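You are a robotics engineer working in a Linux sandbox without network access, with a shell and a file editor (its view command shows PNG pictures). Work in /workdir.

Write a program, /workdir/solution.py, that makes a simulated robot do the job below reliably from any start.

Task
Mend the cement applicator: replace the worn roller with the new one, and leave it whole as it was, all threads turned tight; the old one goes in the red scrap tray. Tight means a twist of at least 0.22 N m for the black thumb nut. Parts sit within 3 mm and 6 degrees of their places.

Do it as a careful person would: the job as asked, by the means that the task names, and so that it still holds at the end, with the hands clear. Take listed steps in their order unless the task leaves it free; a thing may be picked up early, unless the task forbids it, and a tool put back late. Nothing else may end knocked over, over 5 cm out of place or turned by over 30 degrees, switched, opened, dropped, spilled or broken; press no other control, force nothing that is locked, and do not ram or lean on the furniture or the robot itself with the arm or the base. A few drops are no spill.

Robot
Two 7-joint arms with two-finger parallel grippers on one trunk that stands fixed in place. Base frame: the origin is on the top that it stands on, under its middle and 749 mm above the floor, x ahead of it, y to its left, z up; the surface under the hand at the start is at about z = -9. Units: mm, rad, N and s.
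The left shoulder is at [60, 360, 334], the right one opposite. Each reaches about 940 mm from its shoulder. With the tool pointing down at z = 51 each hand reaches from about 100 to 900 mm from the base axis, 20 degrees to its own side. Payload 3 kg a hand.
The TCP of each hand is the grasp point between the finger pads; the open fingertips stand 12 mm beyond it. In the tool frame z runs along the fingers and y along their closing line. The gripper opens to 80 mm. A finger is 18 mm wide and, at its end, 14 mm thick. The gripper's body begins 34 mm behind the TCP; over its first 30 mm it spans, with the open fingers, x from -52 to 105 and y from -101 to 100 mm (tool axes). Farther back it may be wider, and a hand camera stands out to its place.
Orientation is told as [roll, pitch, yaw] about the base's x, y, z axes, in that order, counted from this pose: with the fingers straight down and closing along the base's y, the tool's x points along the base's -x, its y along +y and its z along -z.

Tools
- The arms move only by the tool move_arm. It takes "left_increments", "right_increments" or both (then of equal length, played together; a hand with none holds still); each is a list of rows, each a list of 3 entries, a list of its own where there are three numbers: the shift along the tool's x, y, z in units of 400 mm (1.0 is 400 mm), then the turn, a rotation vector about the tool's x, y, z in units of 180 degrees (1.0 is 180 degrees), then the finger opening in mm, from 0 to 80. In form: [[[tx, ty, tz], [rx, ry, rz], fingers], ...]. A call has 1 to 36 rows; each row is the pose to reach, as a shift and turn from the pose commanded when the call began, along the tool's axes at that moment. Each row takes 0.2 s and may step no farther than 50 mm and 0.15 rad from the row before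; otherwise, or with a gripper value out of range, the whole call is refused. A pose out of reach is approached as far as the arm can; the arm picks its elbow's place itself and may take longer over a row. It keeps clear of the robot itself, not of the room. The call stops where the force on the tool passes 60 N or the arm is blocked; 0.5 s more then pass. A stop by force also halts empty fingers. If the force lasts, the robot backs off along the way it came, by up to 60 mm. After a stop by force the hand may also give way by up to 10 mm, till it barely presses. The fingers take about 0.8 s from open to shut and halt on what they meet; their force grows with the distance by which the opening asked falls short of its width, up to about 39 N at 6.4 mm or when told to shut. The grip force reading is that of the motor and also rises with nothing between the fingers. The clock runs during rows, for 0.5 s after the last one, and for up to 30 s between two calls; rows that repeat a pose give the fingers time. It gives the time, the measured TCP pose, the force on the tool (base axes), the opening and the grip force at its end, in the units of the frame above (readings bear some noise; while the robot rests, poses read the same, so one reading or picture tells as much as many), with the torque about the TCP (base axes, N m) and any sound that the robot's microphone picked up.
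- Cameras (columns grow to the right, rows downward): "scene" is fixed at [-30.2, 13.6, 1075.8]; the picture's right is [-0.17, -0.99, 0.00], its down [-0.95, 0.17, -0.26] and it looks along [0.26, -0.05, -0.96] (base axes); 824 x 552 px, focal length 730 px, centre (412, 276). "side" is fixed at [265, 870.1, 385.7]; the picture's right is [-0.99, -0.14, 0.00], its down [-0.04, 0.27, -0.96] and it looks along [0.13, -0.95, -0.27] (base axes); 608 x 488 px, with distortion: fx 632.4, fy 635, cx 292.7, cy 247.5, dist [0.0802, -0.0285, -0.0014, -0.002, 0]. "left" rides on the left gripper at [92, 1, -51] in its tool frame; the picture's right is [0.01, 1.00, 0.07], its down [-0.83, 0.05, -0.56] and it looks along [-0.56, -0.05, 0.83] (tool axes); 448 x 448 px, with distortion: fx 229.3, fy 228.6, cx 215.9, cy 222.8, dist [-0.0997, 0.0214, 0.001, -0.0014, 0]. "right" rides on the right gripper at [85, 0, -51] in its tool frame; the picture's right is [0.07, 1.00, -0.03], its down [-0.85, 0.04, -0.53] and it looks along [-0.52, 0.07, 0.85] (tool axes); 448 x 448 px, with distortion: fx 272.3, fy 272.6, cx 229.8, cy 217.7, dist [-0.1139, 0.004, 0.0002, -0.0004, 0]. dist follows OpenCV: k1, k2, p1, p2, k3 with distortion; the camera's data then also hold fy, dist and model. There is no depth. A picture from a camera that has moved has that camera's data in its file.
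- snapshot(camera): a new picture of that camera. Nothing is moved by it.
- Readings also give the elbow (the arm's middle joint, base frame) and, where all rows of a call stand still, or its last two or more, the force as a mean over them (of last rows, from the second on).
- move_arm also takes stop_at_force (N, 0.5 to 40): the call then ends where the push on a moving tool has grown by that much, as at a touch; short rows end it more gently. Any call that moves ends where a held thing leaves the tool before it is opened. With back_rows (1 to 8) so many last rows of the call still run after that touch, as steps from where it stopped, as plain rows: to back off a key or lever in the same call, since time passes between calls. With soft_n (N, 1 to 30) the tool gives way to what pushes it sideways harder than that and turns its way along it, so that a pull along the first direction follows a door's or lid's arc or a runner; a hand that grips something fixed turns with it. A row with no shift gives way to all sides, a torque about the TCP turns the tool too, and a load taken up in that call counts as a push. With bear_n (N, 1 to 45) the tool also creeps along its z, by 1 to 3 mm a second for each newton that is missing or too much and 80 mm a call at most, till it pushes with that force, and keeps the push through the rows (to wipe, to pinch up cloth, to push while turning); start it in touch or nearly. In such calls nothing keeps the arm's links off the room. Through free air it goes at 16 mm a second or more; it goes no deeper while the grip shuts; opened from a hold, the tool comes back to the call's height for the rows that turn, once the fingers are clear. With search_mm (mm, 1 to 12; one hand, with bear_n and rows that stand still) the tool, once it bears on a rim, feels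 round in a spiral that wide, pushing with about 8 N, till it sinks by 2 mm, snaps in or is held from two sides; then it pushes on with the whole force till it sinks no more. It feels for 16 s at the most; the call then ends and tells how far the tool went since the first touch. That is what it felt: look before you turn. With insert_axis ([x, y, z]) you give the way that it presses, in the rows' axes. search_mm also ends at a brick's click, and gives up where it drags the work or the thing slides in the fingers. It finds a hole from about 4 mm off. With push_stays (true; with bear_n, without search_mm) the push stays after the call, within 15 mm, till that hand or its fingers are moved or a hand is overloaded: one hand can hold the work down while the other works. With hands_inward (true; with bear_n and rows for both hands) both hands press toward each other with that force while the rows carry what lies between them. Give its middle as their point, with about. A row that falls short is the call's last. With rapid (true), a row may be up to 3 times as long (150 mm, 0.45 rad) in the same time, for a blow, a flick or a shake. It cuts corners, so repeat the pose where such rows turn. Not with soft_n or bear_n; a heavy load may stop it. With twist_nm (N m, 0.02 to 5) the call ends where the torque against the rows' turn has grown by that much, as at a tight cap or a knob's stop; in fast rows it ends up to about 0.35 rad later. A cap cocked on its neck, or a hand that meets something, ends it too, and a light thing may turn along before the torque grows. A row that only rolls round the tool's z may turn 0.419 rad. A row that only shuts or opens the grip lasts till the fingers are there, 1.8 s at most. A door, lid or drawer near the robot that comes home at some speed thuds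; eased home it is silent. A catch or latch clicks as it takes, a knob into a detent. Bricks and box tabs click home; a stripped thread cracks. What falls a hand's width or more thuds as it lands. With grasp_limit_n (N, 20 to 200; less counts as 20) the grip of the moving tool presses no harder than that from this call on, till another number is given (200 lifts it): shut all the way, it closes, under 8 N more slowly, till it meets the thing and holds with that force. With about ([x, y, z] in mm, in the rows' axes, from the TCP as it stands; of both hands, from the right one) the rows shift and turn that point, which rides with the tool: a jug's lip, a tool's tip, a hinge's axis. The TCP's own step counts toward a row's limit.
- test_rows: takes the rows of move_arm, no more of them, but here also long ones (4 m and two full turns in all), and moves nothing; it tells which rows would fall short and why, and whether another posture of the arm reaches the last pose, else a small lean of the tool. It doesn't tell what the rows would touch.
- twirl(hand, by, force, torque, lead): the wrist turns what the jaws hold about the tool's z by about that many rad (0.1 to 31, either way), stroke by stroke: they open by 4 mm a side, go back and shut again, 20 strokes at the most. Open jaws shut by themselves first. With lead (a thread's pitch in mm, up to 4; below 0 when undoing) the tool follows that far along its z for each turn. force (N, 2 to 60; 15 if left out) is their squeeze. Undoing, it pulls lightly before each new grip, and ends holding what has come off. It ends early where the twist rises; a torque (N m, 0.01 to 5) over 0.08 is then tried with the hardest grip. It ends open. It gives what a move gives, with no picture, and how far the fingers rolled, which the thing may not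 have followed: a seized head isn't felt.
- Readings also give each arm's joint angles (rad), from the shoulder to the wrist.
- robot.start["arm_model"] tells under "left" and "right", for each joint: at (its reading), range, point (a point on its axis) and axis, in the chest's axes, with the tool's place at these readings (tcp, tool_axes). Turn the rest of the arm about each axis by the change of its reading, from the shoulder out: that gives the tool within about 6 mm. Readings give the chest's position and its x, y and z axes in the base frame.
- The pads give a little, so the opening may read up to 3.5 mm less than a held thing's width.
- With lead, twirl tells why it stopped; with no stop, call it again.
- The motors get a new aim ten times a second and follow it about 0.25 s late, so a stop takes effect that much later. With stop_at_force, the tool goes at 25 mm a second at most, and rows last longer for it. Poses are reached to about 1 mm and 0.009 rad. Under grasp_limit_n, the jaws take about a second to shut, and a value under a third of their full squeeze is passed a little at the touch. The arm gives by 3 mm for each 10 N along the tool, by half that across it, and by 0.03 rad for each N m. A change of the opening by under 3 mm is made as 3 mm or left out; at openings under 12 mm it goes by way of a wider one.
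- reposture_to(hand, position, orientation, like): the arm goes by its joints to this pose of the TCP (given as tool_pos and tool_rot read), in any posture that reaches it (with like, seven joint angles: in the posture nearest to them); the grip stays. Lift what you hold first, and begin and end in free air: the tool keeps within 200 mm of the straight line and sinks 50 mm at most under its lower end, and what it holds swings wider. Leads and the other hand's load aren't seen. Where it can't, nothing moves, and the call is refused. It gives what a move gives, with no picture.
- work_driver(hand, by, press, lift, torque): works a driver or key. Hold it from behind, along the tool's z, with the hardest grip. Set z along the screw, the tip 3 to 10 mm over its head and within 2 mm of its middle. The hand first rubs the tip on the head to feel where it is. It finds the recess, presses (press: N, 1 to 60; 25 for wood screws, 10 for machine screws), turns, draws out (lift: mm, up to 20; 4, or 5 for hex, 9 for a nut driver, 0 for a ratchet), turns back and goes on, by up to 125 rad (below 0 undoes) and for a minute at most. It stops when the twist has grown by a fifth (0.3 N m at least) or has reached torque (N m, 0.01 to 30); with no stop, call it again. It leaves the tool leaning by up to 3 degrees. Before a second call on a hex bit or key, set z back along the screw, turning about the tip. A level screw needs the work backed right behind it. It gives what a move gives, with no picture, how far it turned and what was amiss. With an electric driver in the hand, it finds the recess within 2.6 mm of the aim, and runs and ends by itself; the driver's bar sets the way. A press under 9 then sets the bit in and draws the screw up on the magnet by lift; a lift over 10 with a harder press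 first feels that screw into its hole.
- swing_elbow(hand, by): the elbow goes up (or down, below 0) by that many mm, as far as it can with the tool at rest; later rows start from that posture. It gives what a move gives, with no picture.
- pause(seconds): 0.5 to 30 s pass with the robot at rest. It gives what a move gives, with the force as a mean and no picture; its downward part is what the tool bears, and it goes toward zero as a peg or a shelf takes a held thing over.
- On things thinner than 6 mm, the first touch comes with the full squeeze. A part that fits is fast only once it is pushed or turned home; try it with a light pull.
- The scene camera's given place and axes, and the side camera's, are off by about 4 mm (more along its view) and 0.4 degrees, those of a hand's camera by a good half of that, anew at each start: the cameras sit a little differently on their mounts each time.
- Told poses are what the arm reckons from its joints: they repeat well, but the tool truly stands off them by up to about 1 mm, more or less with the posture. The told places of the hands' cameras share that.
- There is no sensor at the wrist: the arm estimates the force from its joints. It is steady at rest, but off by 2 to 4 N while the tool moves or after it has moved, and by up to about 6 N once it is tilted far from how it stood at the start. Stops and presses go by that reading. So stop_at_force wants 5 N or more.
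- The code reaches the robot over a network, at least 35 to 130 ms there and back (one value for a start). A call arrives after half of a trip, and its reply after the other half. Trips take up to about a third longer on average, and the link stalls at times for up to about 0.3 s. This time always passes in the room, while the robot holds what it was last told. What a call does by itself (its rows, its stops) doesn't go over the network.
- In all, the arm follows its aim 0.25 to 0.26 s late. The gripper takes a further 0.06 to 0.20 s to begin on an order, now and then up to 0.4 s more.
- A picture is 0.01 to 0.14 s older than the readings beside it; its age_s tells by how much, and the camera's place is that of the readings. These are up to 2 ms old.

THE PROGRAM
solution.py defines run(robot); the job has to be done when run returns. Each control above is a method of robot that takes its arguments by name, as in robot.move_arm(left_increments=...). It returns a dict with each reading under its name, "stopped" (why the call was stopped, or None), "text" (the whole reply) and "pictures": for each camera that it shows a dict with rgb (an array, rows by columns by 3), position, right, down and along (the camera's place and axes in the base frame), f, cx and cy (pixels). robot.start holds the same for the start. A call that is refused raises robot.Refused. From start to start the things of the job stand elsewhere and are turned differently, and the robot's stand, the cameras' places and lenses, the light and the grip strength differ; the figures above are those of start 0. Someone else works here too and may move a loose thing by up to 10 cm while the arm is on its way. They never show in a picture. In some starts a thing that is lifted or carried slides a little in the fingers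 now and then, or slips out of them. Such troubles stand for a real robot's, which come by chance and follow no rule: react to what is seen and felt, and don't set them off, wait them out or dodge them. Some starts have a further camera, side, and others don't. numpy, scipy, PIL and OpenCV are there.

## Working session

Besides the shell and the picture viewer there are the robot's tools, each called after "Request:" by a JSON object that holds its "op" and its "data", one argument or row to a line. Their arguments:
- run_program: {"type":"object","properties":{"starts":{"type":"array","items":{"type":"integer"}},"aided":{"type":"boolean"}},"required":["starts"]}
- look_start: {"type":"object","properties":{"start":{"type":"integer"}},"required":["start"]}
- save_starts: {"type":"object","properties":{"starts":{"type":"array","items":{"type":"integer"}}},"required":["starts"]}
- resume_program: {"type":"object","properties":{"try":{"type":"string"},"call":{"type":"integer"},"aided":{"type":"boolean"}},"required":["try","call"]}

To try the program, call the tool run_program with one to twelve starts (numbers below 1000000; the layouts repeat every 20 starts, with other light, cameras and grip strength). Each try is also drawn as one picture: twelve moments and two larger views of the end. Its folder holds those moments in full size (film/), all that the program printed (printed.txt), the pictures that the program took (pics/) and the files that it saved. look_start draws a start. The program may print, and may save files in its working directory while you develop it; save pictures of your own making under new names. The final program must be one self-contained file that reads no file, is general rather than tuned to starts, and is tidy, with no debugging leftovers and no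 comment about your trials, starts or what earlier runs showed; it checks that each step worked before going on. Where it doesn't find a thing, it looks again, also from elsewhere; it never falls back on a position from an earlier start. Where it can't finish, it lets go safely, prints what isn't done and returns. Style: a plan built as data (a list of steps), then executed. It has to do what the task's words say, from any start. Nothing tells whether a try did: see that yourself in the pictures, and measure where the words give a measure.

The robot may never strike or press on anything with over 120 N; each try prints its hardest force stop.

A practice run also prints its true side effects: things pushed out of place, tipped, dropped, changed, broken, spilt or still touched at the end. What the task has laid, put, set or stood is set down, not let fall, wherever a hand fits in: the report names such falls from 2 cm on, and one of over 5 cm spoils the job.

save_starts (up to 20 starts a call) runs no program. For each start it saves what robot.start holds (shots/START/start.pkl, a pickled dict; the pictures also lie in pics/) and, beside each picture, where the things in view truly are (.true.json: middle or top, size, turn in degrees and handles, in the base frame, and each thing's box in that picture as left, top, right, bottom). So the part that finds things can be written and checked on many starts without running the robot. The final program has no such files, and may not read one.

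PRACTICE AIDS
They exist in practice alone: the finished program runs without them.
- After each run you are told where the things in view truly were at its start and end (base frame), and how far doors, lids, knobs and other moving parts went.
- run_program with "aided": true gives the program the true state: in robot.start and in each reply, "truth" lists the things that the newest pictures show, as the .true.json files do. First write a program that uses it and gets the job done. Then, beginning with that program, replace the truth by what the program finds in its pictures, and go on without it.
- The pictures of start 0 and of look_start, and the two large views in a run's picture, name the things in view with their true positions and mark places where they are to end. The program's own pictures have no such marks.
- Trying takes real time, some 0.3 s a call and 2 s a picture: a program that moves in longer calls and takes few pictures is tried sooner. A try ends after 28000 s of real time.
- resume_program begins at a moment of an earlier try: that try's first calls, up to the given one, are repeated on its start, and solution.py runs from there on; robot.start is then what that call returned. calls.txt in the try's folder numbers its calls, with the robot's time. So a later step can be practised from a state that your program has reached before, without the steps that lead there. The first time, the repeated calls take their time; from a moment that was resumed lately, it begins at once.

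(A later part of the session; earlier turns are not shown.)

```bash
cd /workdir && cat src/c_vision.py src/c_w_parts.py
```

```text
# ---------------------------------------------------------------- pictures

def grid(x0, x1, y0, y1, pitch, height=0.0):
    x, y = np.mgrid[x0:x1 + 1e-6:pitch, y0:y1 + 1e-6:pitch]
    return np.c_[x.ravel(), y.ravel(), np.full(x.size, height)]


CELL = 2.5
MAP = grid(-50, 800, -700, 700, CELL).reshape(round(850 / CELL) + 1, -1, 3)


class View:
    """One picture with its camera.  `screens` are the bodies known to stand in the view."""

    def __init__(self, picture, eye=np.eye(4), screens=(), tint=None):
        axes = np.array([picture[key] for key in ("right", "down", "along")], float).T
        self.told = shift(*picture["position"])
        self.told[:3, :3] = Rotation.from_matrix(axes).as_matrix()
        self.pose = self.told @ eye
        self.focal = np.array([picture["f"], picture.get("fy", picture["f"])])
        self.centre = np.array([picture["cx"], picture["cy"]]) - 0.5
        self.lens = np.array(picture.get("dist", np.zeros(5)), float)
        self.rgb = cv2.GaussianBlur(np.asarray(picture["rgb"], np.float32), (0, 0), 0.7)
        self.size = np.array(self.rgb.shape[1::-1])
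        self.screens = list(screens)
        self.masks = {}
        self.tint = self.bench_colour() if tint is None else tint

    def project(self, points):
        """Pixels of the points, and which of them lie in the picture."""
        local = (np.asarray(points, float) - self.pose[:3, 3]) @ self.pose[:3, :3]
        flat = local[:, :2] / np.maximum(local[:, 2:], 1.0)
        x, y = flat.T
        r2 = np.minimum(x * x + y * y, 2.6)
        k1, k2, p1, p2, k3 = self.lens
        bent = flat * (1 + r2 * (k1 + r2 * (k2 + r2 * k3)))[:, None]
        bent += (r2 < 2.6)[:, None] * np.c_[2 * p1 * x * y + p2 * (r2 + 2 * x * x),
                                            p1 * (r2 + 2 * y * y) + 2 * p2 * x * y]
        pixels = bent * self.focal + self.centre
        inside = np.all((pixels > 2) & (pixels < self.size - 3), axis=1)
        return pixels, inside & (local[:, 2] > 10) & (r2 < 2.6)

    def on_plane(self, pixels, height):
        """Where the pixels' rays meet the level plane at `height`."""
        bent = (np.asarray(pixels, float).reshape(-1, 1, 2) - self.centre) / self.focal
        flat = cv2.undistortPoints(bent, np.eye(3), self.lens).reshape(-1, 2)
        rays = np.c_[flat, np.ones(len(flat))] @ self.pose[:3, :3].T
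        return self.pose[:3, 3] + rays * (height - self.pose[2, 3]) / np.minimum(rays[:, 2:], -0.02)

    def hidden(self, points, bodies=()):
        hidden = np.zeros(len(points), bool)
        for shape, pose in [*self.screens, *bodies]:
            local = apply(inverse(pose), np.vstack([points, self.pose[:3, 3]]))
            for prism in shape:
                hidden |= prism.hides(local[:-1], local[-1])
        return hidden

    def sample(self, image, points, bodies=()):
        """The image's values at the points, and which of the points are in plain sight."""
        pixels, inside = self.project(points)
        columns, rows = np.clip(np.rint(pixels), 0, self.size - 1).astype(int).T
        return image[rows, columns], inside & ~self.hidden(points, bodies)

    def bench_colour(self):
        colours, seen = self.sample(self.rgb, grid(100, 500, -500, 500, 10))
        return np.median(colours[seen], axis=0)

    def mask(self, colour):
        if colour not in self.masks:
            self.masks[colour] = self.pixels_in(colour)
        return self.masks[colour]

    def pixels_in(self, colour):
        """The pixels of a colour, judged against the bench's own; "bench" is the bare bench."""
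        rgb = self.rgb / self.tint + 0.02
        warm, yellow = np.log(rgb[..., 0] / rgb[..., 1]), np.log(rgb[..., 1] / rgb[..., 2])
        light = rgb.mean(axis=2)
        if colour == "orange":
            return (yellow > 0.18) & (warm + yellow > 0.33) & (yellow > 0.5 * warm)
        if colour == "red":
            return (warm > 0.3) & (yellow < 0.45 * warm)
        if colour == "blue":
            return (warm < -0.25) & (yellow < -0.2)
        if colour == "black":
            around = cv2.morphologyEx(np.minimum(light, 1.0), cv2.MORPH_CLOSE, np.ones((71, 71)))
            return (light < 0.8 * around) & (np.abs(warm - 0.04) < 0.11) & (yellow < 0.07)
        smooth = cv2.GaussianBlur(np.log(rgb), (0, 0), 1.0)
        rough = cv2.morphologyEx(smooth, cv2.MORPH_GRADIENT, np.ones((3, 3))).max(axis=2)
        return (np.hypot(warm, yellow) < 0.14) & (rough < 0.09) & (np.abs(light - 1) < 0.5)

    def from_above(self, mask, height):
        """A mask laid out over MAP, as if all that it shows lay at `height`."""
        values, seen = self.sample(mask, MAP.reshape(-1, 3) + [0, 0, height])
        return (values & seen).reshape(MAP.shape[:2]).astype(np.float32)

    def find_edges(self, pixels, normals, reach):
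        """How far along each normal the nearest clear edge lies, and whether there is one."""
        steps = np.arange(-reach - 1.5, reach + 1.6, 0.5)
        tangents = normals[:, ::-1] * [1, -1]
        across = pixels[:, None] + steps[None, :, None] * normals[:, None]
        profile = np.mean([cv2.remap(self.rgb, (across + k * tangents[:, None]).astype(np.float32),
                                     None, cv2.INTER_LINEAR, borderMode=cv2.BORDER_REPLICATE)
                           for k in (-1.2, 0, 1.2)], axis=0)
        slope = np.linalg.norm(profile[:, 2:] - profile[:, :-2], axis=2)
        before, here, after = slope[:, :-2], slope[:, 1:-1], slope[:, 2:]
        contrast = here / (profile[:, 2:-2].mean(axis=2) + 60)
        offsets = steps[2:-2] + 0.25 * (after - before) / np.maximum(2 * here - before - after, 1e-3)
        peaks = (here >= before) & (here > after) & (contrast > 0.04)
        merit = peaks * np.minimum(contrast, 0.25) * np.exp(-(steps[2:-2] / reach) ** 2)
        best = np.arange(len(pixels)), merit.argmax(axis=1)
        return offsets[best], merit[best] > 0


def match_edges(view, bodies, others, reach):
    """Pair the visible edge points of the bodies with edges in the picture."""
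    owners, points, world, ahead = [], [], [], []
    for number, (shape, pose) in enumerate(bodies):
        for prism in shape:
            local, tangents = prism.edges_seen_from(apply(inverse(pose), view.pose[:3, 3]))
            owners += [number] * len(local)
            points.append(local)
            world.append(apply(pose, local))
            ahead.append(apply(pose, local + 0.2 * tangents))
    owners, points, world = np.array(owners, int), np.vstack(points), np.vstack(world)
    pixels, seen = view.project(world)
    seen &= ~view.hidden(world, [*bodies, *others])
    along = (view.project(np.vstack(ahead))[0] - pixels)[seen]
    normals = along[:, ::-1] * [1, -1] / (np.linalg.norm(along, axis=1, keepdims=True) + 1e-9)
    if not seen.any():
        return owners[seen], points[seen], normals, np.zeros(0), 0
    offsets, found = view.find_edges(pixels[seen], normals, reach)
    levels = np.sum(pixels[seen] * normals, axis=1) + offsets
    return owners[seen][found], points[seen][found], normals[found], levels[found], seen.sum()


def fit_edges(views, model, spread, others=(), reaches=(7, 5, 3.5, 2.5, 1.5), start=None):
    """Fit `model`, which turns numbers near zero (give or take `spread`) into bodies and may
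    also move the cameras.  Gives the numbers and the share of model edges found in place."""
    spread = np.asarray(spread, float)
    values = np.zeros(len(spread)) if start is None else np.asarray(start, float) / spread

    def misses(values):
        poses = np.array([pose for _, pose in model(values * spread)])
        result = []
        for view, (owners, points, normals, levels, _) in zip(views, matches):
            world = np.einsum("nij,nj->ni", poses[owners, :3, :3], points) + poses[owners, :3, 3]
            result.append(np.sum(view.project(world)[0] * normals, axis=1) - levels)
        return np.concatenate(result)

    for reach in reaches:
        bodies = model(values * spread)
        matches = [match_edges(view, bodies, others, reach) for view in views]
        miss = misses(values)
        slopes = np.array([misses(values + step) - miss
                           for step in 1e-3 * np.eye(len(values))]) / 1e-3
        for _ in range(5):
            weighted = slopes / (1 + (miss / (0.3 * reach)) ** 2)
            step = -np.linalg.solve(weighted @ slopes.T + np.eye(len(values)),
                                    weighted @ miss + values)
            values, miss = values + step, miss + step @ slopes
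    expected = sum(match[4] for match in matches)
    return values * spread, np.sum(np.abs(misses(values)) < 1.0) / max(expected, 40)


def outline_from_above(bodies, cells):
    """The bodies' shadow on a square of map cells round the origin."""
    image = np.zeros((2 * cells + 1, 2 * cells + 1), np.uint8)
    for shape, pose in bodies:
        for prism in shape:
            corners = (apply(pose, prism.corners)[:, 1::-1] / CELL + cells) * 16
            cv2.fillConvexPoly(image, cv2.convexHull(corners.astype(np.int32)), 1, shift=4)
    return image


def likeness(layout, bodies, cells):
    """For each map cell, how much better the bodies' shadow is filled than its surroundings."""
    inside = outline_from_above(bodies, cells)
    ring = cv2.dilate(inside, np.ones((9, 9))) - cv2.dilate(inside, np.ones((3, 3)))
    return cv2.filter2D(layout, -1, inside / inside.sum() - ring / ring.sum(),
                        borderType=cv2.BORDER_CONSTANT)


def peaks_of(scores, least):
    """(score, layer, place) of the best spots in a stack of maps, the best first."""
    best = scores.max(axis=0)
    cells = np.argwhere((best == ndimage.maximum_filter(best, 11)) & (best > least))
    peaks = []
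    for row, column in sorted(cells.tolist(), key=lambda cell: -best[tuple(cell)]):
        if all(length(MAP[row, column] - place) > 15 for _, _, place in peaks):
            peaks.append((best[row, column], scores[:, row, column].argmax(), MAP[row, column]))
    return peaks


class Clutter:
    """The room round a point that the views cannot show to be empty or a known body."""

    PITCH, CELLS = 6.0, (52, 52, 24)

    def __init__(self, views, bodies, middle, floor):
        self.corner = np.array([middle[0] - 156, middle[1] - 156, floor + 4])
        points = np.indices(self.CELLS).reshape(3, -1).T * self.PITCH + self.corner
        shown, empty = np.zeros((2, len(points)), bool)
        for view in views:
            known = np.zeros(view.rgb.shape[:2], np.uint8)
            for shape, pose in bodies:
                for pixels, inside in (view.project(apply(pose, prism.points)) for prism in shape):
                    if inside.sum() > 2:
                        cv2.fillConvexPoly(known, cv2.convexHull(np.int32(pixels[inside])), 1)
            plain = view.mask("bench") | (cv2.dilate(known, np.ones((9, 9))) > 0)
            values, seen = view.sample(plain, points, bodies)
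            shown |= seen
            empty |= seen & values
        self.filled = np.pad((shown & ~empty).reshape(self.CELLS), 1)

    def count(self, points):
        cells = np.rint((points - self.corner) / self.PITCH).astype(int) + 1
        return int(self.filled[tuple(np.clip(cells, 0, np.add(self.CELLS, 1)).T)].sum())


# ---------------------------------------------------------------- parts

NUT_GRIP = 6.5          # height of the grasp point over a nut's middle
NUT_TRAVEL = 8.5        # how far a nut on its stud's tip is over its seat


class Part:
    """A loose part: its shape, its seat in the applicator's frame, and where it is now."""

    def __init__(self, name, shape, colour, width, seat):
        self.name, self.shape, self.colour, self.width, self.seat = name, shape, colour, width, seat
        self.pose = None        # in the base frame, with the applicator's scale
        self.in_hand = None     # in the tool's frame, while it is held
        self.state = "lost"     # "lost", "loose", "held", "seated" or "threaded"
        self.bad_grasps = []


def make_parts():
    axle = shift(z=AXLE_Z) @ turn(z=math.pi / 2)
    parts = [Part("worn roller", ROLLER, "orange", 43.8, axle),
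             Part("new roller", ROLLER, "blue", 43.8, axle)]
    for name, side in SIDE.items():
        y = side * BEARING_Y
        parts.append(Part(f"{name} cap", CAP, "orange", 23.8, shift(0, y, CAP_TOP - 6.7)))
        parts.append(Part(f"{name} nut", NUT, "black", 29.0, shift(STUD_X, y, CAP_TOP + 9.6)))
    return {part.name: part for part in parts}


def rigid(pose):
    return pose @ resize(1 / length(pose[:3, 0]))


def moved(pose, six):
    """The pose shifted, and turned about its own origin, along the axes it is given in."""
    return shift(*place_of(pose)) @ nudge(six) @ shift(*-place_of(pose)) @ pose


def level(part, pose, up=(0, 0, 1)):
    """Of the poses in which the part looks the same, that with its z most nearly `up`."""
    _, y, z = np.asarray(up) @ pose[:3, :3]
    if part.shape is ROLLER:
        return pose @ turn(x=math.atan2(-y, z))
    return pose @ turn(x=math.pi) if part.shape is CAP and z < 0 else pose


def apart(part, first, second):
    """Distance and angle between two poses of a part, leaving out turns that do not show."""
    cosines = np.sum(rigid(first)[:3, :3] * rigid(second)[:3, :3], axis=0)
    cosine = (cosines[2] if part.shape is NUT else
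              abs(cosines[0]) if part.shape is ROLLER else np.abs(cosines).min())
    return length(place_of(first) - place_of(second)), math.acos(np.clip(cosine, -1, 1))


FREE = (8, 8, 8, 0.2, 0.2, 0.2)
LYING = (4, 4, 0.05, 0.001, 0.001, 0.1)
GRIPPED = (3, 1, 3, 0.002, 0.1, 0.01)
ON_STUD = (0.1, 0.1, 4, 0.001, 0.001, 0.001)


def fit_part(views, part, guess, spread, others, axes=np.eye(4)):
    """The part's pose near the guess, and a mark from 0 to 1 for how well it shows there.
    `spread` tells how far it may be shifted and turned along `axes`."""
    def posed(six):
        return axes @ moved(inverse(axes) @ guess, six)

    six, support = fit_edges(views, lambda six: [(part.shape, posed(six))], spread, others)
    pose = posed(six)
    inner = apply(pose, part.shape[0].points[::7] * [0.8, 0.7, 0.7])
    shown = np.concatenate([values[seen] for values, seen in
                            (view.sample(view.mask(part.colour), inner, others) for view in views)])
    return pose, support * min(1.0, 2.0 * shown.sum() / max(len(shown), 1))


def resting_turns(part):
    """The ways in which the part may lie on a level top."""
    if part.shape is NUT:
        return [np.eye(4)]
    return [turn(z=yaw) for yaw in np.arange(0, math.pi, math.pi / 24)]


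def sightings(view, part, scale, floor, others):
    """(mark, pose) wherever something like the part shows in the view, lying on `floor`."""
    turns = [lying @ resize(scale) for lying in resting_turns(part)]
    height = floor - scale * min(prism.corners[:, 2].min() for prism in part.shape)
    layout = view.from_above(view.mask(part.colour), height)
    scores = np.array([likeness(layout, [(part.shape[:1], lying)], 34) for lying in turns])
    found = []
    for score, layer, (x, y, _) in peaks_of(scores, 0.3)[:8]:
        pose, mark = fit_part([view], part, shift(x, y, height) @ turns[layer],
                              (8, 8, 1, 0.02, 0.02, 0.2), others)
        found.append((mark * min(1.0, 0.4 + score), pose))
    return sorted(found, key=lambda sighting: -sighting[0])


def applicator_sightings(view, parts):
    """Rough frames of whatever looks like the assembled applicator, the likeliest first."""
    fitted = [part for part in parts.values() if part.name != "new roller"]
    layouts = {"orange": view.from_above(view.mask("orange"), 65),
               "black": view.from_above(view.mask("black"), 88)}
    turns = [turn(z=yaw) @ resize(scale)
             for yaw in np.arange(-0.7, 0.71, 0.05) for scale in (0.94, 1.0, 1.06)]
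    scores = np.array([
        sum(likeness(layout, [(part.shape[:1], frame @ part.seat) for part in fitted
                              if part.colour == colour], 48) for colour, layout in layouts.items())
        for frame in turns])
    found = []
    for score, layer, (x, y, _) in peaks_of(scores, 0.5)[:4]:
        guess = shift(x, y, -4) @ turns[layer]

        def frame_of(values):
            return guess @ shift(*values[:3]) @ turn(z=values[3]) @ resize(1 + values[4])

        values, support = fit_edges(
            [view], lambda values: [(FRAME[:1], frame_of(values))]
            + [(part.shape, frame_of(values) @ part.seat) for part in fitted],
            (6, 6, 0.5, 0.05, 0.04), [(FRAME[1:], guess)])
        found.append((score * support, frame_of(values)))
    return sorted(found, key=lambda sighting: -sighting[0])


def fit_applicator(views, parts, guess, eye_spread):
    """Fit the assembled applicator and the camera's seat on the hand to the views.
    Gives the frame, the camera's correction, the parts' poses and the edges' support."""
    def solution(values):
        frame = guess @ shift(*values[6:9]) @ turn(z=values[9]) @ resize(1 + values[10])
        play = {"left nut": shift(z=values[11]), "right nut": shift(z=values[12]),
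                "worn roller": shift(values[13], values[14]),
                "left cap": np.eye(4), "right cap": np.eye(4)}
        return frame, nudge(values[:6]), {name: frame @ parts[name].seat @ play[name]
                                          for name in play}

    def model(values):
        _, eye, poses = solution(values)
        for view in views:
            view.pose = view.told @ eye
        return [(parts[name].shape[:1], pose) for name, pose in poses.items()]

    spread = [eye_spread] * 3 + [eye_spread / 600] * 3 + [5, 5, 5, 0.03, 0.03, 1, 1, 1, 0.5]
    values, support = fit_edges(views, model, spread, [(FRAME[1:3], guess)],
                                reaches=(12, 10, 8, 6, 5, 4, 3, 2.5, 2, 1.5, 1.5))
    return *solution(values), support


def tray_in(view, rim):
    """The tray's frame (x along it, at the rim) and its half sizes, or None if it is not seen."""
    layout = cv2.morphologyEx(view.from_above(view.mask("red"), rim).astype(np.uint8),
                              cv2.MORPH_OPEN, np.ones((3, 3)))
    labels, count = ndimage.label(layout)
    if not count:
        return None
    cells = MAP[labels == 1 + np.bincount(labels.ravel())[1:].argmax()]
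    (x, y), sizes, degrees = cv2.minAreaRect(cells[:, :2].astype(np.float32))
    if min(sizes) < 60:
        return None
    yaw = math.radians(degrees + (90 if sizes[1] > sizes[0] else 0))
    return shift(x, y, rim) @ turn(z=yaw), np.array([max(sizes), min(sizes)]) / 2


def grasps_of(part):
    """(awkwardness, tool pose) for the ways to take the part where it is."""
    base, scale = rigid(level(part, part.pose)), length(part.pose[:3, 0])
    leans = (0, 0.15, -0.15, 0.3, -0.3, 0.42, -0.42)
    if part.shape is ROLLER:
        for yaw, along, roll, pitch, high in itertools.product(
                (0, math.pi), (0, 15, -15, 30, -30, 44, -44), leans, leans, (4, 8)):
            yield (abs(along) / 60 + 2 * abs(roll) + 3 * abs(pitch) + (high - 4) / 12,
                   base @ turn(z=yaw) @ shift(along * scale) @ turn(x=roll) @ turn(y=pitch)
                   @ shift(z=high) @ DOWN)
    elif part.shape is CAP:
        end = 19 * scale + 10.5
        for yaw, along, pitch in itertools.product((0, math.pi), (end, 0, -end), leans):
            yield (4 * abs(pitch) + (0 if along == end else 1 if along else 2),
                   base @ turn(z=yaw) @ shift(along, 0, 6.7 * scale + 1.5) @ turn(y=pitch) @ DOWN)
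    else:
        for yaw, pitch in itertools.product(np.arange(12) * math.pi / 6, leans):
            yield 6 * abs(pitch), base @ turn(z=yaw) @ shift(z=NUT_GRIP) @ turn(y=pitch) @ DOWN


def turns_alike(part):
    """The turns about the upright after which the part sits just as well."""
    count = 12 if part.shape is NUT else 2
    return [turn(z=2 * math.pi * k / count) for k in range(count)]
```

```bash
cd /workdir && cat src/d_arm.py devtail.py
```

```text
# ---------------------------------------------------------------- arms

CROSSING = 180.0        # height of the fingers on their way across the bench
PITCH = 1.25            # of the studs' thread


class Arm:
    """One arm: moves to poses in the base frame, and keeps its newest readings."""

    WRIST_MIDDLE = -0.785

    def __init__(self, robot, name):
        self.robot, self.name, self.side = robot, name, SIDE[name]
        self.reply = robot.start
        self.shoulder = np.array([60.0, 360.0 * self.side])
        self.aim = self.pose
        self.opening = 80.0
        self.holding = None     # the part in the fingers
        self.parked = False
        self.spot = None        # a bare place on the bench to set things down
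        self.eye = np.eye(4)    # the hand camera's true pose in its told one
        self.tint = None        # the bench's colour in that camera
        self.frame = None       # the applicator as this arm finds it

    def read(self, what):
        return self.reply[f"{self.name}_{what}"]

    @property
    def pose(self):
        pose = shift(*self.read("tool_pos"))
        pose[:3, :3] = Rotation.from_euler("xyz", self.read("tool_rot")).as_matrix()
        return pose @ DOWN

    @property
    def width(self):
        return self.read("gripper_width")

    def polar(self, pose):
        """A pose as reach, bearing and height from the shoulder, wrist angle and lean."""
        dx, dy = pose[:2, 3] - self.shoulder
        bearing = math.atan2(dy, dx)
        _, _, qz, qw = Rotation.from_matrix((pose @ DOWN)[:3, :3]).as_quat()
        yaw = 2 * math.atan2(qz, qw)
        wrist = wrap(self.side * (yaw - bearing) - self.WRIST_MIDDLE) + self.WRIST_MIDDLE
        lean = rotation_of(turn(z=-yaw) @ pose @ DOWN)
        return np.array([math.hypot(dx, dy), bearing, pose[2, 3], wrist, *lean])

    def from_polar(self, values):
        reach, bearing, height, wrist = values[:4]
        x, y = self.shoulder + reach * np.array([math.cos(bearing), math.sin(bearing)])
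        return shift(x, y, height) @ turn(z=bearing + self.side * wrist) @ turn(*values[4:]) @ DOWN

    def strain(self, pose):
        """How ill a pose suits the arm; infinite where it plainly cannot be reached."""
        wrist = self.polar(pose)[3]
        span = length(apply(pose, [0, 0, -207]) - [*self.shoulder, 334])
        if abs(wrist - self.WRIST_MIDDLE) > 2.75 or not 235 < span < 790:
            return math.inf
        return 0.08 * wrist ** 2 + max(0.0, 300 - span) / 25

    def line(self, start, goal, pace):
        """Poses along a straight line, `pace` mm apart."""
        way = inverse(start) @ goal
        six = np.r_[place_of(way), rotation_of(way)]
        count = max(1, math.ceil(length(six[:3]) / pace), math.ceil(length(six[3:]) / 0.1))
        return [start @ nudge(six * k / count) for k in range(1, count + 1)]

    def arc(self, start, goal):
        """Poses that swing round the shoulder, keep the wrist in its range and ease in and out."""
        first, last = self.polar(start), self.polar(goal)
        change = last - first
        far = length([change[0], change[1] * max(first[0], last[0]), change[2]])
        angle = abs(change[1] + self.side * change[3]) + length(change[4:])
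        count = max(1, math.ceil(far / 28), math.ceil(angle / 0.09))
        shares = (1 - np.cos(np.linspace(0, math.pi, count + 1)[1:])) / 2
        return [self.from_polar(first + share * change) for share in shares]

    def rows(self, poses):
        steps = [inverse(self.aim) @ pose for pose in poses]
        return {f"{self.name}_increments": [
            [(place_of(step) / 400).tolist(), (rotation_of(step) / math.pi).tolist(),
             float(self.opening)] for step in steps]}

    def follow(self, poses, **options):
        """Go through the poses; gives the reason if the move was stopped."""
        for first in range(0, len(poses), 36):
            batch = poses[first:first + 36]
            self.reply = self.robot.move_arm(**self.rows(batch), **options)
            lag = inverse(batch[-1]) @ self.pose
            short = length(place_of(lag)) > 4 or length(rotation_of(lag)) > 0.05
            self.aim = self.pose if short or self.reply["stopped"] else batch[-1]
            if self.reply["stopped"]:
                break
        if self.holding and self.width < 8:
            raise Dropped(f"the {self.holding.name} slipped out of the fingers")
        return self.reply["stopped"]

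    def glide(self, poses):
        """Go through free air."""
        stopped = self.follow(poses + poses[-1:])
        if stopped:
            self.follow([self.aim] * 4)
            raise Trouble(f"the {self.name} arm was stopped: {stopped}")

    def over(self, pose, height):
        """A pose over the given one, at `height` or more and clear of the arm's own foot."""
        values = self.polar(pose)
        values[0], values[2] = max(values[0], 320.0), max(values[2], height)
        return self.from_polar(values)

    def route(self, goal, height):
        stations = [self.aim, self.over(self.aim, height), self.over(goal, height), goal]
        return [pose for start, end in zip(stations, stations[1:]) for pose in self.arc(start, end)]

    def travel(self, goal, height=CROSSING):
        """Rise to `height`, cross over and come down on the goal."""
        self.parked, self.aim = False, self.pose
        self.glide(self.route(goal, height))

    def reaches(self, hover, goal):
        poses = self.route(hover, CROSSING)
        poses = poses[::-max(3, len(poses) // 30 + 1)][::-1] + self.line(hover, goal, 40)
        return "fall short" not in self.robot.test_rows(**self.rows(poses))["text"]

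    def settle(self, goal):
        """Go straight to the goal, and take out what the joints leave over."""
        self.glide(self.line(self.aim, goal, 15))
        for _ in range(2):
            left_over = inverse(self.pose) @ goal
            if length(place_of(left_over)) < 0.35 and length(rotation_of(left_over)) < 0.005:
                break
            self.glide([self.aim @ left_over])
            self.aim = goal

    def feel(self, goal, pace=3.0, force=6.0):
        """Go straight for the goal until something is touched; gives the way that is left."""
        left = length(place_of(goal) - place_of(self.pose))
        for _ in range(4):
            stopped = self.follow(self.line(self.aim, goal, pace), stop_at_force=force)
            before, left = left, length(place_of(goal) - place_of(self.pose))
            if not stopped or before - left < 0.7:
                break
        return left

    def rise(self, height):
        self.glide(self.line(self.aim, shift(z=height) @ self.aim, 12))

    def set_jaws(self, opening):
        self.opening = min(opening, 80.0)
        self.follow([self.aim] * 3)

    def let_go(self):
        self.holding = None
        self.set_jaws(self.width + 12)

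    def twirl(self, by, **options):
        self.reply = self.robot.twirl(hand=self.name, by=by, force=30,
                                      lead=math.copysign(PITCH, by), **options)
        self.aim, self.opening = self.pose, min(self.width, 80.0)
        return self.reply["stopped"] or ""

    def look(self):
        picture = self.robot.snapshot(camera=self.name)["pictures"][self.name]
        view = View(picture, self.eye, gripper(self.pose, self.width), self.tint)
        self.tint = view.tint
        return view

    def park(self, height=CROSSING):
        if not self.parked:
            self.travel(tool_pose((330, 620 * self.side, 330), 0), height)
            self.parked = True




# ======== development logging (not part of the final program)
import pickle, time, functools, traceback, sys
np.set_printoptions(suppress=True, precision=2, linewidth=200)
_LOG = open('log.txt', 'w', buffering=1); _S = dict(clock=0, n=0, truth=None, depth=0, calls=0, tests=0)
def _log(*a): print(f"{_S['clock']:7.1f} c{_S['calls']} v{_S['n']}" + '  ' * _S['depth'], *a, file=_LOG)
def _p(T):
    if T is None: return 'None'
    R = rigid(T); return f"{place_of(T)} y{heading_of(R)*57.3:.1f} zx{math.degrees(math.asin(np.clip(R[2,0],-1,1))):.1f} zy{math.degrees(math.asin(np.clip(R[2,1],-1,1))):.1f}"
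def _f(x):
    if isinstance(x, (Part, Arm)): return x.name
    if isinstance(x, np.ndarray): return _p(x) if x.shape == (4, 4) else str(x)
    if isinstance(x, float): return f'{x:.2f}'
    if isinstance(x, (str, int, bool, np.bool_)): return str(x)
    if isinstance(x, tuple) and len(x) < 4: return '(' + ','.join(_f(y) for y in x) + ')'
    return '.'
def _true(part, pose):
    key = part.name if 'roller' in part.name else part.name.split()[1]
    c = [t for t in _S['truth'] or [] if key in t['name'] and 'centre' in t]
    if not c or pose is None: return ''
    t = min(c, key=lambda t: length(place_of(pose) - t['centre']))
    return f"TRUE {t['centre']} y{t['yaw']} t{t['tilt']} err {place_of(pose)-t['centre']}"
def _wrap(cls, name, post=None):
    fn = getattr(cls, name)
    @functools.wraps(fn)
    def w(self, *a, **k):
        _log('>', name, *[_f(x) for x in a], k or ''); _S['depth'] += 1
        try: r = fn(self, *a, **k)
        except Exception as e:
            _S['depth'] -= 1; _log('!', name, repr(e)); raise
        _S['depth'] -= 1
        x = post(self, *a) if post else ''
        if x or r is not None: _log('<', name, _f(r), x)
        return r
    setattr(cls, name, w)
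_fit = fit_part
def fit_part(views, part, *a, **k):
    r = _fit(views, part, *a, **k); _S.setdefault('marks', []).append(round(float(r[1]), 2)); return r
def _marks():
    m = _S.pop('marks', [0]); return f'marks n{len(m)} max{max(m)} last{m[-1]}'
for _n in ('locate', 'free_spot', 'pick', 'bring_over', 'release', 'set_down', 'spin_off', 'start_nut', 'tray_is_below', 'is_in_tray', 'recover'): _wrap(Repair, _n)
for _n in ('examine', 'confirm', 'go_to_nut'): _wrap(Repair, _n, lambda s, arm, part, *a: f'{_p(part.pose)} {_marks()} {_true(part, part.pose)}')
_wrap(Repair, 'check_seat', lambda s, arm, part, *a: f'{_f(apart(part, part.pose, arm.frame @ part.seat))} {_marks()} {_true(part, part.pose)}')
_wrap(Repair, 'best_pose', lambda s, *a: f"tests {_S['tests']}")
_wrap(Repair, 'find_tray', lambda s, *a: _f(s.tray))
_wrap(Repair, 'lower', lambda s, arm, *a: f"F{arm.read('wrist_force')} {_p(arm.pose)}")
_wrap(Repair, 'measure_in_hand', lambda s, arm: f"{_p(DOWN @ arm.holding.in_hand)} w{arm.width} {_marks()} {_true(arm.holding, arm.pose @ arm.holding.in_hand)}")
_look = Arm.look
def _look2(self):
    v = _look(self); _S['n'] += 1; pic = dict(_S['pic']); pic['rgb'] = cv2.imencode('.png', pic['rgb'])[1]
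    R = _S['repair']
    pickle.dump(dict(pic=pic, eye=self.eye, tool=self.pose, width=self.width, tint=self.tint, hand=self.name, truth=_S['truth'], frame=self.frame, holding=self.holding and self.holding.name,
                     parts={n: (p.state, p.pose, p.in_hand) for n, p in R.parts.items()}), _VIEWS); _VIEWS.flush()
    return v
Arm.look = _look2; _VIEWS = open('views.pkl', 'wb')
class _Robot:
    def __init__(s, r): s.r = r; s.start = r.start; s.Refused = r.Refused
    def __getattr__(s, name):
        def call(**k):
            r = getattr(s.r, name)(**k); _S['clock'] = r.get('clock', _S['clock']); _S['calls'] += 1
            if name == 'snapshot': _S['truth'] = r.get('truth'); _S['pic'] = r['pictures'][k['camera']]
            elif name == 'test_rows':
                _S['tests'] += 1
                if 'short' in r['text']: print(_S['calls'], r['text'], file=open('reach.txt', 'a'))
            else:
                x = ' | '.join(l for l in r['text'].split('\n') if not l.startswith(('left_', 'right_', 'chest', 'clock')) and 'joints allow' not in l)
                x = x.replace("the force on the tool changed by as much as was asked; the commanded pose now lies on the row's line, as far along as the tool got", 'touch')
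                h = k.get('hand') or ('left' if 'left_increments' in k else 'right')
                if x: _log('#', name, {a: b for a, b in k.items() if 'incr' not in a}, x, r[h+'_tool_pos'], r[h+'_wrist_force'], r[h+'_gripper_width'])
            return r
        return call
_co = carry_out
def carry_out(repair, step):
    _S['repair'] = repair; _log('STEP', describe(step), f'cpu {time.process_time():.0f}')
    print(_S['calls'], describe(step), pickle.dumps(dict(frame=repair.frame, tray=repair.tray, parts={n: (p.state, p.pose, p.in_hand) for n, p in repair.parts.items()},
          arms={n: {k: getattr(a, k) for k in ('opening', 'parked', 'spot', 'eye', 'tint', 'frame')} for n, a in repair.arms.items()})).hex(), file=open('states.txt', 'a'))
    return _co(repair, step)
_run = run
def run(robot):
    _run(_Robot(robot)); _log('END')
```

```bash
cd /workdir && cat src/e_job.py
```

```text
# ---------------------------------------------------------------- the job

OVERVIEWS = ((430, 130), (440, 380), (400, -60))    # for the left hand; mirrored for the right
CLOSE_VIEWS = (                                     # x, y, z, yaw and pitch over the applicator
    (20, 0, 215, 0, 0.5), (15, -74, 135, 0, 0), (15, 74, 135, 0, 0), (0, 0, 190, -0.8, 0),
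    (0, -10, 200, -1.57, 0.4), (0, 60, 140, -1.57, 0), (0, 0, 185, -2.4, 0), (0, 50, 150, -3.1, 0))
SEEN = 0.5              # least mark at which a part counts as seen
TWISTS = (0.4, 0.3)     # N m asked of a nut; the second is for pads that slip before the first


class Repair:
    """What is known of the bench, and the steps that the plan is made of."""

    def __init__(self, robot):
        self.robot = robot
        self.arms = {name: Arm(robot, name) for name in HANDS}
        self.parts = make_parts()
        self.frame = None
        self.tray = None

    @property
    def scale(self):
        return length(self.frame[:3, 0])

    @property
    def floor(self):
        return self.frame[2, 3]

    def other(self, arm):
        return next(other for other in self.arms.values() if other is not arm)

    def use(self, hand):
        """The arm, with the other one out of its way."""
        arm = self.arms[hand]
        self.other(arm).park()
        return arm

    def bodies_round(self, part):
        return [(FRAME, self.frame)] + [(other.shape, other.pose) for other in self.parts.values()
                                        if other is not part and other.state not in ("lost", "held")]

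    def screens_round(self, part):
        """The bodies that may hide the part; the trough is open, so it is not among them."""
        return [(FRAME[:3] + FRAME[4:], self.frame)] + self.bodies_round(part)[1:]

    # ------------------------------------------------------------ looking

    def overview(self, arm, x, y):
        arm.opening = 80.0
        arm.travel(tool_pose((x, y * arm.side, 400), 0, 0.55))
        return arm.look()

    def views_round(self, arm, point):
        """Three views from above, from either side of the point and from beyond it."""
        reach, bearing = arm.polar(tool_pose(point, 0))[:2]
        arm.opening, views = 80.0, []
        for farther, sideways in ((20, -75), (110, 0), (20, 75)):
            out = np.clip(reach + farther, 310 + farther / 2, 720)
            goal = arm.from_polar([out, bearing + sideways / out, 220, 0, 0, 0.5, 0])
            arm.travel(shift(z=np.clip(goal[0, 3] - 460, 0, 110)) @ goal)
            views.append(arm.look())
        return views

    def examine(self, arm, part, guess):
        """Look closely for the part near the guess.  Gives the views if it is there."""
        views = self.views_round(arm, place_of(guess))
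        others = self.screens_round(part)
        guesses = [guess] + [pose for view in views for _, pose in self.sightings(view, part)[:2]]
        for guess in guesses:
            pose, mark = fit_part(views, part, guess, FREE, others)
            pose, mark = fit_part(views, part, pose, FREE, others)
            if mark > SEEN and self.is_unclaimed(part, pose):
                part.pose, part.state = self.settled(part, pose), "loose"
                return views
        return None

    def settled(self, part, pose):
        """A nut or cap that is as good as flat on the bench is taken to be just so."""
        pose = level(part, pose)
        height = self.floor - self.scale * min(prism.corners[:, 2].min() for prism in part.shape)
        if part.shape is not ROLLER and rigid(pose)[2, 2] > 0.99 and abs(pose[2, 3] - height) < 2:
            return shift(*pose[:2, 3], height) @ turn(z=heading_of(pose)) @ resize(self.scale)
        return pose

    def is_unclaimed(self, part, pose):
        return all(length(place_of(pose) - place_of(body)) > 15
                   for _, body in self.bodies_round(part)[1:])

    def sightings(self, view, part):
        return [(mark, pose) for mark, pose
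                in sightings(view, part, self.scale, self.floor, self.screens_round(part))
                if mark > 0.25 and self.is_unclaimed(part, pose)]

    def locate(self, part):
        """Find a loose part: where it was last, else anywhere on the bench.  Gives close views."""
        hands = HANDS[::-1] if part.pose is not None and part.pose[1, 3] < -170 else HANDS
        if part.state == "loose":
            views = self.examine(self.use(hands[0]), part, part.pose)
            if views:
                return views
        part.state = "lost"
        for hand, (x, y) in itertools.product(hands, OVERVIEWS):
            arm = self.use(hand)
            wide = self.overview(arm, x, y)
            for _, guess in self.sightings(wide, part)[:2]:
                views = self.examine(arm, part, guess)
                if views:
                    return views + [wide]
        raise Trouble(f"the {part.name} is nowhere to be seen")

    def confirm(self, arm, part, within):
        """Measure the part again from where the hand is; it has to be where it was."""
        pose, mark = fit_part([arm.look()], part, part.pose, LYING, self.screens_round(part))
        if mark < SEEN or apart(part, pose, part.pose)[0] > within:
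            raise Trouble(f"the {part.name} is not where it was")
        part.pose = pose

    def measure_in_hand(self, arm):
        """Find how the held part sits in the fingers now."""
        part, view, tool = arm.holding, arm.look(), arm.pose
        slides = itertools.product((0, 5, -5, 10, -10), (0, 5, -5), (0, 0.2, -0.2, 0.45, -0.45))
        best, best_mark = None, 0.0
        for x, z, pitch in sorted(slides, key=lambda slide: length(np.multiply(slide, (1, 1, 25)))):
            guess = tool @ shift(x, 0, z) @ turn(y=pitch) @ part.in_hand
            pose, mark = fit_part([view], part, guess, GRIPPED, (), tool)
            if mark > best_mark + 0.02:
                best, best_mark = pose, mark
            if best_mark > 0.8:
                break
        if best_mark < 0.45:
            raise Trouble(f"the {part.name} cannot be made out in the fingers")
        part.in_hand = level(part, inverse(tool) @ best, up=(0, 0, -1))

    def find_tray(self, arm):
        rim = self.floor + 40
        for x, y in OVERVIEWS if arm.name == "right" else ((400, -200), (400, -60)):
            rough = tray_in(self.overview(arm, x, y), rim)
            if rough:
                self.tray = tray_in(self.overview(arm, rough[0][0, 3] + 90,
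                                                  rough[0][1, 3] * arm.side), rim)
                if self.tray:
                    return
        raise Trouble("the scrap tray is nowhere to be seen")

    def tray_is_below(self, arm):
        """Whether the tray's rim shows beside the held roller just where it was measured."""
        view, (frame, halves) = arm.look(), self.tray
        held = [(ROLLER, arm.pose @ arm.holding.in_hand @ resize(1.1))]
        points = grid(-150, 150, -100, 100, 4)
        beyond = (np.abs(points[:, :2]) - halves).max(axis=1)
        red, seen = view.sample(view.mask("red"), apply(frame, points), held)
        inside, outside = seen & (beyond < -6), seen & (beyond > 8) & (np.abs(points[:, 0]) < 140)
        return inside.sum() > 20 and red[inside].mean() > 0.85 and red[outside].mean() < 0.1

    def free_spot(self, arm, part):
        """A bare place on the bench near the applicator, with room for the hand all round."""
        bare = np.maximum(*(view.from_above(view.mask("bench"), self.floor)
                            for view in [self.overview(arm, x, y) for x, y in OVERVIEWS[:2]]))
        bare = cv2.morphologyEx(bare, cv2.MORPH_CLOSE, np.ones((3, 3)))
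        small = [other for other in self.parts.values()
                 if other.state == "loose" and other.shape is not ROLLER and other is not part]
        spacing = np.full(bare.shape, np.inf)
        for other in small:
            gaps = other.shape[0].gap_to(apply(inverse(other.pose), MAP.reshape(-1, 3)
                                               + [0, 0, other.pose[2, 3]]))
            spacing = np.minimum(spacing, gaps.reshape(bare.shape))
        room = ndimage.distance_transform_edt((bare > 0) | (spacing < 22)) * CELL
        reach = np.linalg.norm(MAP[..., :2] - arm.shoulder, axis=2)
        cost = (np.linalg.norm(MAP - place_of(self.frame), axis=2)
                + 10 * np.maximum(115 - room, 0) + 10 * np.maximum(75 - spacing, 0)
                + 1e4 * ((reach < 330) | (reach > 640) | (MAP[..., 0] > 560) | (MAP[..., 0] < 170)))
        return MAP[np.unravel_index(cost.argmin(), cost.shape)] + [0, 0, self.floor]

    # ------------------------------------------------------------ handling

    def best_pose(self, part, choices, hands, clutter=None):
        """The least awkward (arm, tool pose) of the choices that is clear and in reach."""
        skin = gripper_skin(part.width * self.scale + 13)
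        bodies = self.bodies_round(part) + [(STUDS, self.frame)]
        ranked = []
        for awkward, tool in choices:
            points = apply(tool, skin)
            gap = min(gap_between(points, bodies), points[:, 2].min() - self.floor)
            if gap < -0.5:
                continue
            awkward += 0.15 * max(0.0, 4 - gap) + (0.04 * clutter.count(points) if clutter else 0)
            awkward += sum(2 * math.exp(-length(place_of(tool) - place_of(bad)) / 15)
                           for bad in part.bad_grasps)
            for rank, arm in enumerate(self.arms[hand] for hand in hands):
                strain = arm.strain(tool)
                if strain < math.inf:
                    ranked.append((awkward + strain + 0.6 * rank, arm.name, tool))
        for _, hand, tool in sorted(ranked, key=lambda choice: choice[0])[:120]:
            arm = self.use(hand)
            if arm.reaches(tool @ shift(z=-70), tool):
                return arm, tool
        raise Trouble(f"no pose of the hand for the {part.name} is clear and in reach")

    def pick(self, part, hand):
        """Take the part, by preference with that hand, and lift it clear."""
        if part.state == "seated":
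            clutter, hands = None, (hand,)
            part.pose = self.arms[hand].frame @ part.seat
        else:
            views = self.locate(part)
            clutter = Clutter(views, self.bodies_round(part) + [(part.shape, part.pose)],
                              place_of(part.pose), self.floor)
            hands = sorted(HANDS, key=lambda name: name != hand)
        arm, tool = self.best_pose(part, grasps_of(part), hands, clutter)
        width, hold = part.width * self.scale, inverse(part.pose) @ tool
        arm.opening = width + 13
        arm.travel(tool @ shift(z=-70))
        self.confirm(arm, part, 6)
        tool = part.pose @ hold
        arm.settle(tool @ shift(z=-45))
        if arm.feel(tool) > 2.5:
            part.bad_grasps.append(tool)
            raise Trouble(f"the hand met something on its way to the {part.name}")
        arm.settle(tool)
        self.confirm(arm, part, 3)
        arm.set_jaws(0)
        if abs(arm.width - width) > 4:
            arm.set_jaws(width + 13)
            raise Trouble(f"the fingers did not close on the {part.name}")
        self.take_up(arm, part)
        return arm

    def take_up(self, arm, part):
        arm.holding, arm.opening = part, 0.0
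        part.state, part.in_hand = "held", inverse(arm.pose) @ part.pose
        part.in_hand[1, 3] = 0.0
        if arm.feel(shift(z=35) @ arm.aim, force=35) > 15:
            raise Trouble(f"the {part.name} does not come up")
        self.measure_in_hand(arm)

    def bring_over(self, arm, goals, clearance):
        """Carry the held part over the handiest of the goal poses.  Gives that goal."""
        part = arm.holding
        _, tool = self.best_pose(part, [(0.0, goal @ inverse(part.in_hand)) for goal in goals],
                                 (arm.name,))
        goal = tool @ part.in_hand
        arm.travel(shift(z=clearance + 25) @ tool)
        for _ in range(4):
            before = part.in_hand
            self.measure_in_hand(arm)
            part.in_hand = part.in_hand @ min(
                turns_alike(part), key=lambda alike: length(part.in_hand @ alike - before))
            hover = shift(z=clearance) @ goal @ inverse(part.in_hand)
            if length(place_of(hover) - place_of(arm.aim)) < 0.8:
                return goal
            arm.settle(hover)
        raise Trouble(f"the {part.name} keeps shifting in the fingers")

    def lower(self, arm, goal):
        """Let the held part down until it bears; gives how far it then is over the goal."""
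        tool = goal @ inverse(arm.holding.in_hand)
        arm.feel(shift(z=-5) @ tool, pace=1.5)
        return arm.pose[2, 3] - tool[2, 3]

    def release(self, arm, state):
        part = arm.holding
        part.pose, part.state = arm.pose @ part.in_hand, state
        arm.let_go()
        arm.glide(arm.line(arm.aim, arm.aim @ shift(z=-65), 10))

    def set_down(self, arm, spot):
        part = arm.holding
        height = -self.scale * min(prism.corners[:, 2].min() for prism in part.shape)
        goal = self.bring_over(arm, [shift(*spot) @ shift(z=height) @ turn(z=yaw) @ resize(self.scale)
                                     for yaw in np.arange(12) * math.pi / 6], 25)
        if self.lower(arm, goal) > 4:
            arm.rise(40)
            raise Trouble(f"something lies where the {part.name} was to go")
        self.release(arm, "loose")
        part.pose = self.settled(part, part.pose)

    # ------------------------------------------------------------ nuts

    def go_to_nut(self, arm, nut):
        """Bring the open fingers round a nut on its stud; gives its height over its seat."""
        seat = arm.frame @ nut.seat
        near = length(place_of(arm.pose) - place_of(seat)) < 30
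        values = arm.polar(arm.pose if near else tool_pose(place_of(seat), 0))
        yaw = values[1] + arm.side * (values[3] if near else 0.0)
        if not near:
            arm.opening = nut.width * self.scale + 14
            arm.travel(tool_pose(place_of(seat) + [0, 0, 55], yaw))
        view, others = arm.look(), self.screens_round(nut)
        pose, mark = max((fit_part([view], nut, shift(z=z) @ seat, ON_STUD, others)
                          for z in (0, 4, 8, 12)), key=lambda fit: fit[1])
        if mark < 0.4:
            nut.state = "lost"
            raise Trouble(f"the {nut.name} is not on its stud")
        height = pose[2, 3] - seat[2, 3]
        nut.pose = shift(z=height) @ seat
        tool = tool_pose(place_of(nut.pose) + [0, 0, NUT_GRIP], yaw)
        if not near and arm.feel(tool) > 2.5:
            raise Trouble(f"the hand met something on its way to the {nut.name}")
        arm.settle(tool)
        return height

    def spin_off(self, arm, nut):
        for _ in range(8):
            self.go_to_nut(arm, nut)
            if "come off" in arm.twirl(-19):
                nut.pose = arm.pose @ DOWN @ shift(z=-NUT_GRIP) @ resize(self.scale)
                return self.take_up(arm, nut)
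        raise Trouble(f"the {nut.name} does not come off")

    def start_nut(self, nut):
        """Set the nut on the tip of its stud, square and in the middle of the fingers."""
        arm = self.pick(nut, "left")
        tip = arm.frame @ nut.seat @ shift(z=NUT_TRAVEL)
        goal = self.bring_over(arm, [tip @ alike for alike in turns_alike(nut)], 8)
        if abs(nut.in_hand[0, 3]) > 1.5 or rigid(nut.in_hand)[2, 2] > -math.cos(0.07):
            raise Trouble(f"the {nut.name} sits askew in the fingers")
        if self.lower(arm, goal) > 1.2:
            arm.follow([arm.aim] * 3, bear_n=6, search_mm=3)
            if (arm.pose @ nut.in_hand)[2, 3] - goal[2, 3] > 2:
                arm.rise(15)
                raise Trouble(f"the {nut.name} did not find its stud")
        arm.holding, nut.state = None, "threaded"
        arm.twirl(9)
        return arm

    # ------------------------------------------------------------ the plan's steps

    def clear_away(self):
        for arm in self.arms.values():
            arm.park(400 if self.frame is None else CROSSING)

    def survey(self, hand):
        """Find the applicator and calibrate the hand's camera on it."""
        arm = self.use(hand)
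        for x, y in OVERVIEWS:
            found = applicator_sightings(self.overview(arm, x, y), self.parts)
            if found and found[0][0] > 0.5:
                break
        else:
            raise Trouble("the applicator is nowhere to be seen")
        frame, views = found[0][1], []
        for x, y, z, yaw, pitch in CLOSE_VIEWS:
            arm.travel(rigid(frame) @ tool_pose((x, y * arm.side, z), yaw * arm.side, pitch), 0)
            views.append(arm.look())
            if len(views) == 1:
                frame = max(found[:1] + applicator_sightings(views[0], self.parts)[:1],
                            key=lambda sighting: sighting[0])[1]
        far = [view for view, spot in zip(views, CLOSE_VIEWS) if spot[2] > 180]
        frame = fit_applicator(far, self.parts, frame, 3)[0]
        frame, eye, poses, support = fit_applicator(views, self.parts, frame, 3)
        if support < 0.7:
            raise Trouble("the applicator does not match its model")
        arm.frame, arm.eye, self.frame = frame, eye, frame
        for name, pose in poses.items():
            part = self.parts[name]
            part.pose, part.state = pose, "threaded" if part.shape is NUT else "seated"
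        arm.spot = self.free_spot(arm, None)

    def find(self, name):
        self.locate(self.parts[name])

    def take_off(self, name):
        """Take a nut or a cap off the applicator and set it on the bench."""
        part, arm = self.parts[name], self.use("left")
        if part.state not in ("threaded", "seated"):
            self.locate(part)
            if gap_between(place_of(part.pose)[None], [(FRAME[1:4], self.frame)]) > 40:
                return
        arm.spot = self.free_spot(arm, part)
        if part.state == "threaded":
            self.spin_off(arm, part)
        else:
            arm = self.pick(part, "left")
        self.set_down(arm, arm.spot)
        self.confirm(arm, part, 6)

    def scrap(self, name):
        """Lay the part in the tray."""
        part = self.parts[name]
        self.find_tray(self.use("right"))
        if part.state != "seated" and self.is_in_tray(part):
            return
        arm = self.pick(part, "right")
        for _ in range(3):
            bed = self.tray[0] @ shift(z=4 - 40 + part.width * self.scale / 2) @ resize(self.scale)
            goal = self.bring_over(self.use(arm.name), [bed @ alike for alike in turns_alike(part)], 55)
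            if self.tray_is_below(arm) and self.lower(arm, goal) < 6:
                break
            arm.rise(50)
            self.find_tray(self.use(self.other(arm).name))
        else:
            raise Trouble(f"the {name} does not go down into the tray")
        self.release(arm, "loose")
        if not self.is_in_tray(part):
            raise Trouble(f"the {name} is not in the tray")

    def is_in_tray(self, part):
        self.locate(part)
        frame, halves = self.tray
        ends = apply(inverse(frame) @ part.pose, [[-90, 0, 0], [90, 0, 0]])
        return bool(np.all(np.abs(ends[:, :2]) < halves) and np.all(ends[:, 2] < -4))

    def seat(self, name):
        """Let the roller down into its notches, or a cap over its stud and pin."""
        part = self.parts[name]
        arm = self.pick(part, "left")
        seat = arm.frame @ part.seat
        clearance = (STUD_TOP - BEARING_TOP) * self.scale + (4 if part.shape is CAP else 18)
        for _ in range(3):
            goal = self.bring_over(arm, [seat @ alike for alike in turns_alike(part)], clearance)
            proud = self.lower(arm, goal)
            if proud > 1.5:
                arm.follow([arm.aim] * 3, bear_n=8, search_mm=3)
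                proud = (arm.pose @ part.in_hand)[2, 3] - goal[2, 3]
            if proud < 1.5:
                break
            arm.feel(shift(z=clearance - proud + 5) @ arm.aim, force=35)
        else:
            raise Trouble(f"the {name} does not go down on its seat")
        self.release(arm, "loose")
        self.check_seat(arm, part, [arm.look()])
        part.state = "seated"

    def check_seat(self, arm, part, views):
        seat = arm.frame @ part.seat
        part.pose, mark = fit_part(views, part, seat, (3, 3, 3, 0.05, 0.05, 0.05),
                                   self.screens_round(part))
        distance, angle = apart(part, part.pose, seat)
        if mark < SEEN or distance > 2.8 or angle > 0.08:
            raise Trouble(f"the {part.name} does not sit in its place")

    def screw_on(self, name):
        """Run a nut down its stud and turn it tight."""
        nut = self.parts[name]
        arm = self.use("left") if nut.state == "threaded" else self.start_nut(nut)
        height, stalls = self.go_to_nut(arm, nut), 0
        while stalls < 2:
            stopped = arm.twirl(19)
            before, height = height, self.go_to_nut(arm, nut)
            if "twist" in stopped and height < 1.2:
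                break
            stalls += before - height < 0.6
        if height > 1.2:
            self.spin_off(arm, nut)
            raise Trouble(f"the {name} did not run down its thread")
        for twist in TWISTS:
            if "torque asked" in arm.twirl(3, torque=twist):
                arm.rise(60)
                return
            self.go_to_nut(arm, nut)
        raise Trouble(f"the {name} does not come tight")

    def inspect(self):
        """Look the mended applicator over."""
        arm = self.use("left")
        views = self.views_round(arm, apply(arm.frame, [0, 0, 0]))
        for part in self.parts.values():
            if part.name != "worn roller":
                self.check_seat(arm, part, views)

    def recover(self, trouble):
        """Get back to empty hands in free air."""
        for arm in self.arms.values():
            part = arm.holding
            if part and isinstance(trouble, Dropped):
                arm.holding, part.state, part.pose = None, "lost", arm.pose @ part.in_hand
            if arm.pose[2, 3] < CROSSING - 40:
                arm.feel(arm.aim @ shift(z=-45), pace=5, force=25)
            if arm.holding:
                self.set_down(self.use(arm.name), arm.spot)


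PLAN = [
    (Repair.clear_away,),
    (Repair.survey, "right"),
    (Repair.survey, "left"),
    (Repair.find, "new roller"),
    (Repair.take_off, "right nut"),
    (Repair.take_off, "left nut"),
    (Repair.take_off, "right cap"),
    (Repair.take_off, "left cap"),
    (Repair.scrap, "worn roller"),
    (Repair.seat, "new roller"),
    (Repair.seat, "left cap"),
    (Repair.seat, "right cap"),
    (Repair.screw_on, "left nut"),
    (Repair.screw_on, "right nut"),
    (Repair.inspect,),
    (Repair.clear_away,),
]
ATTEMPTS = 6


def describe(step):
    return " ".join([step[0].__name__.replace("_", " "), *step[1:]])


def carry_out(repair, step):
    """Try a step until it has worked; gives whether it has."""
    trouble = None
    for _ in range(ATTEMPTS):
        try:
            if trouble:
                repair.recover(trouble)
            step[0](repair, *step[1:])
            return True
        except (Trouble, repair.robot.Refused) as error:
            print(f"{describe(step)}: {error}")
            trouble = error
    return False


def run(robot):
    repair = Repair(robot)
    for number, step in enumerate(PLAN):
        if not carry_out(repair, step):
            print("Not done:", "; ".join(describe(step) for step in PLAN[number:]))
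            return
    print("The applicator is mended, and the worn roller is in the scrap tray.")
```

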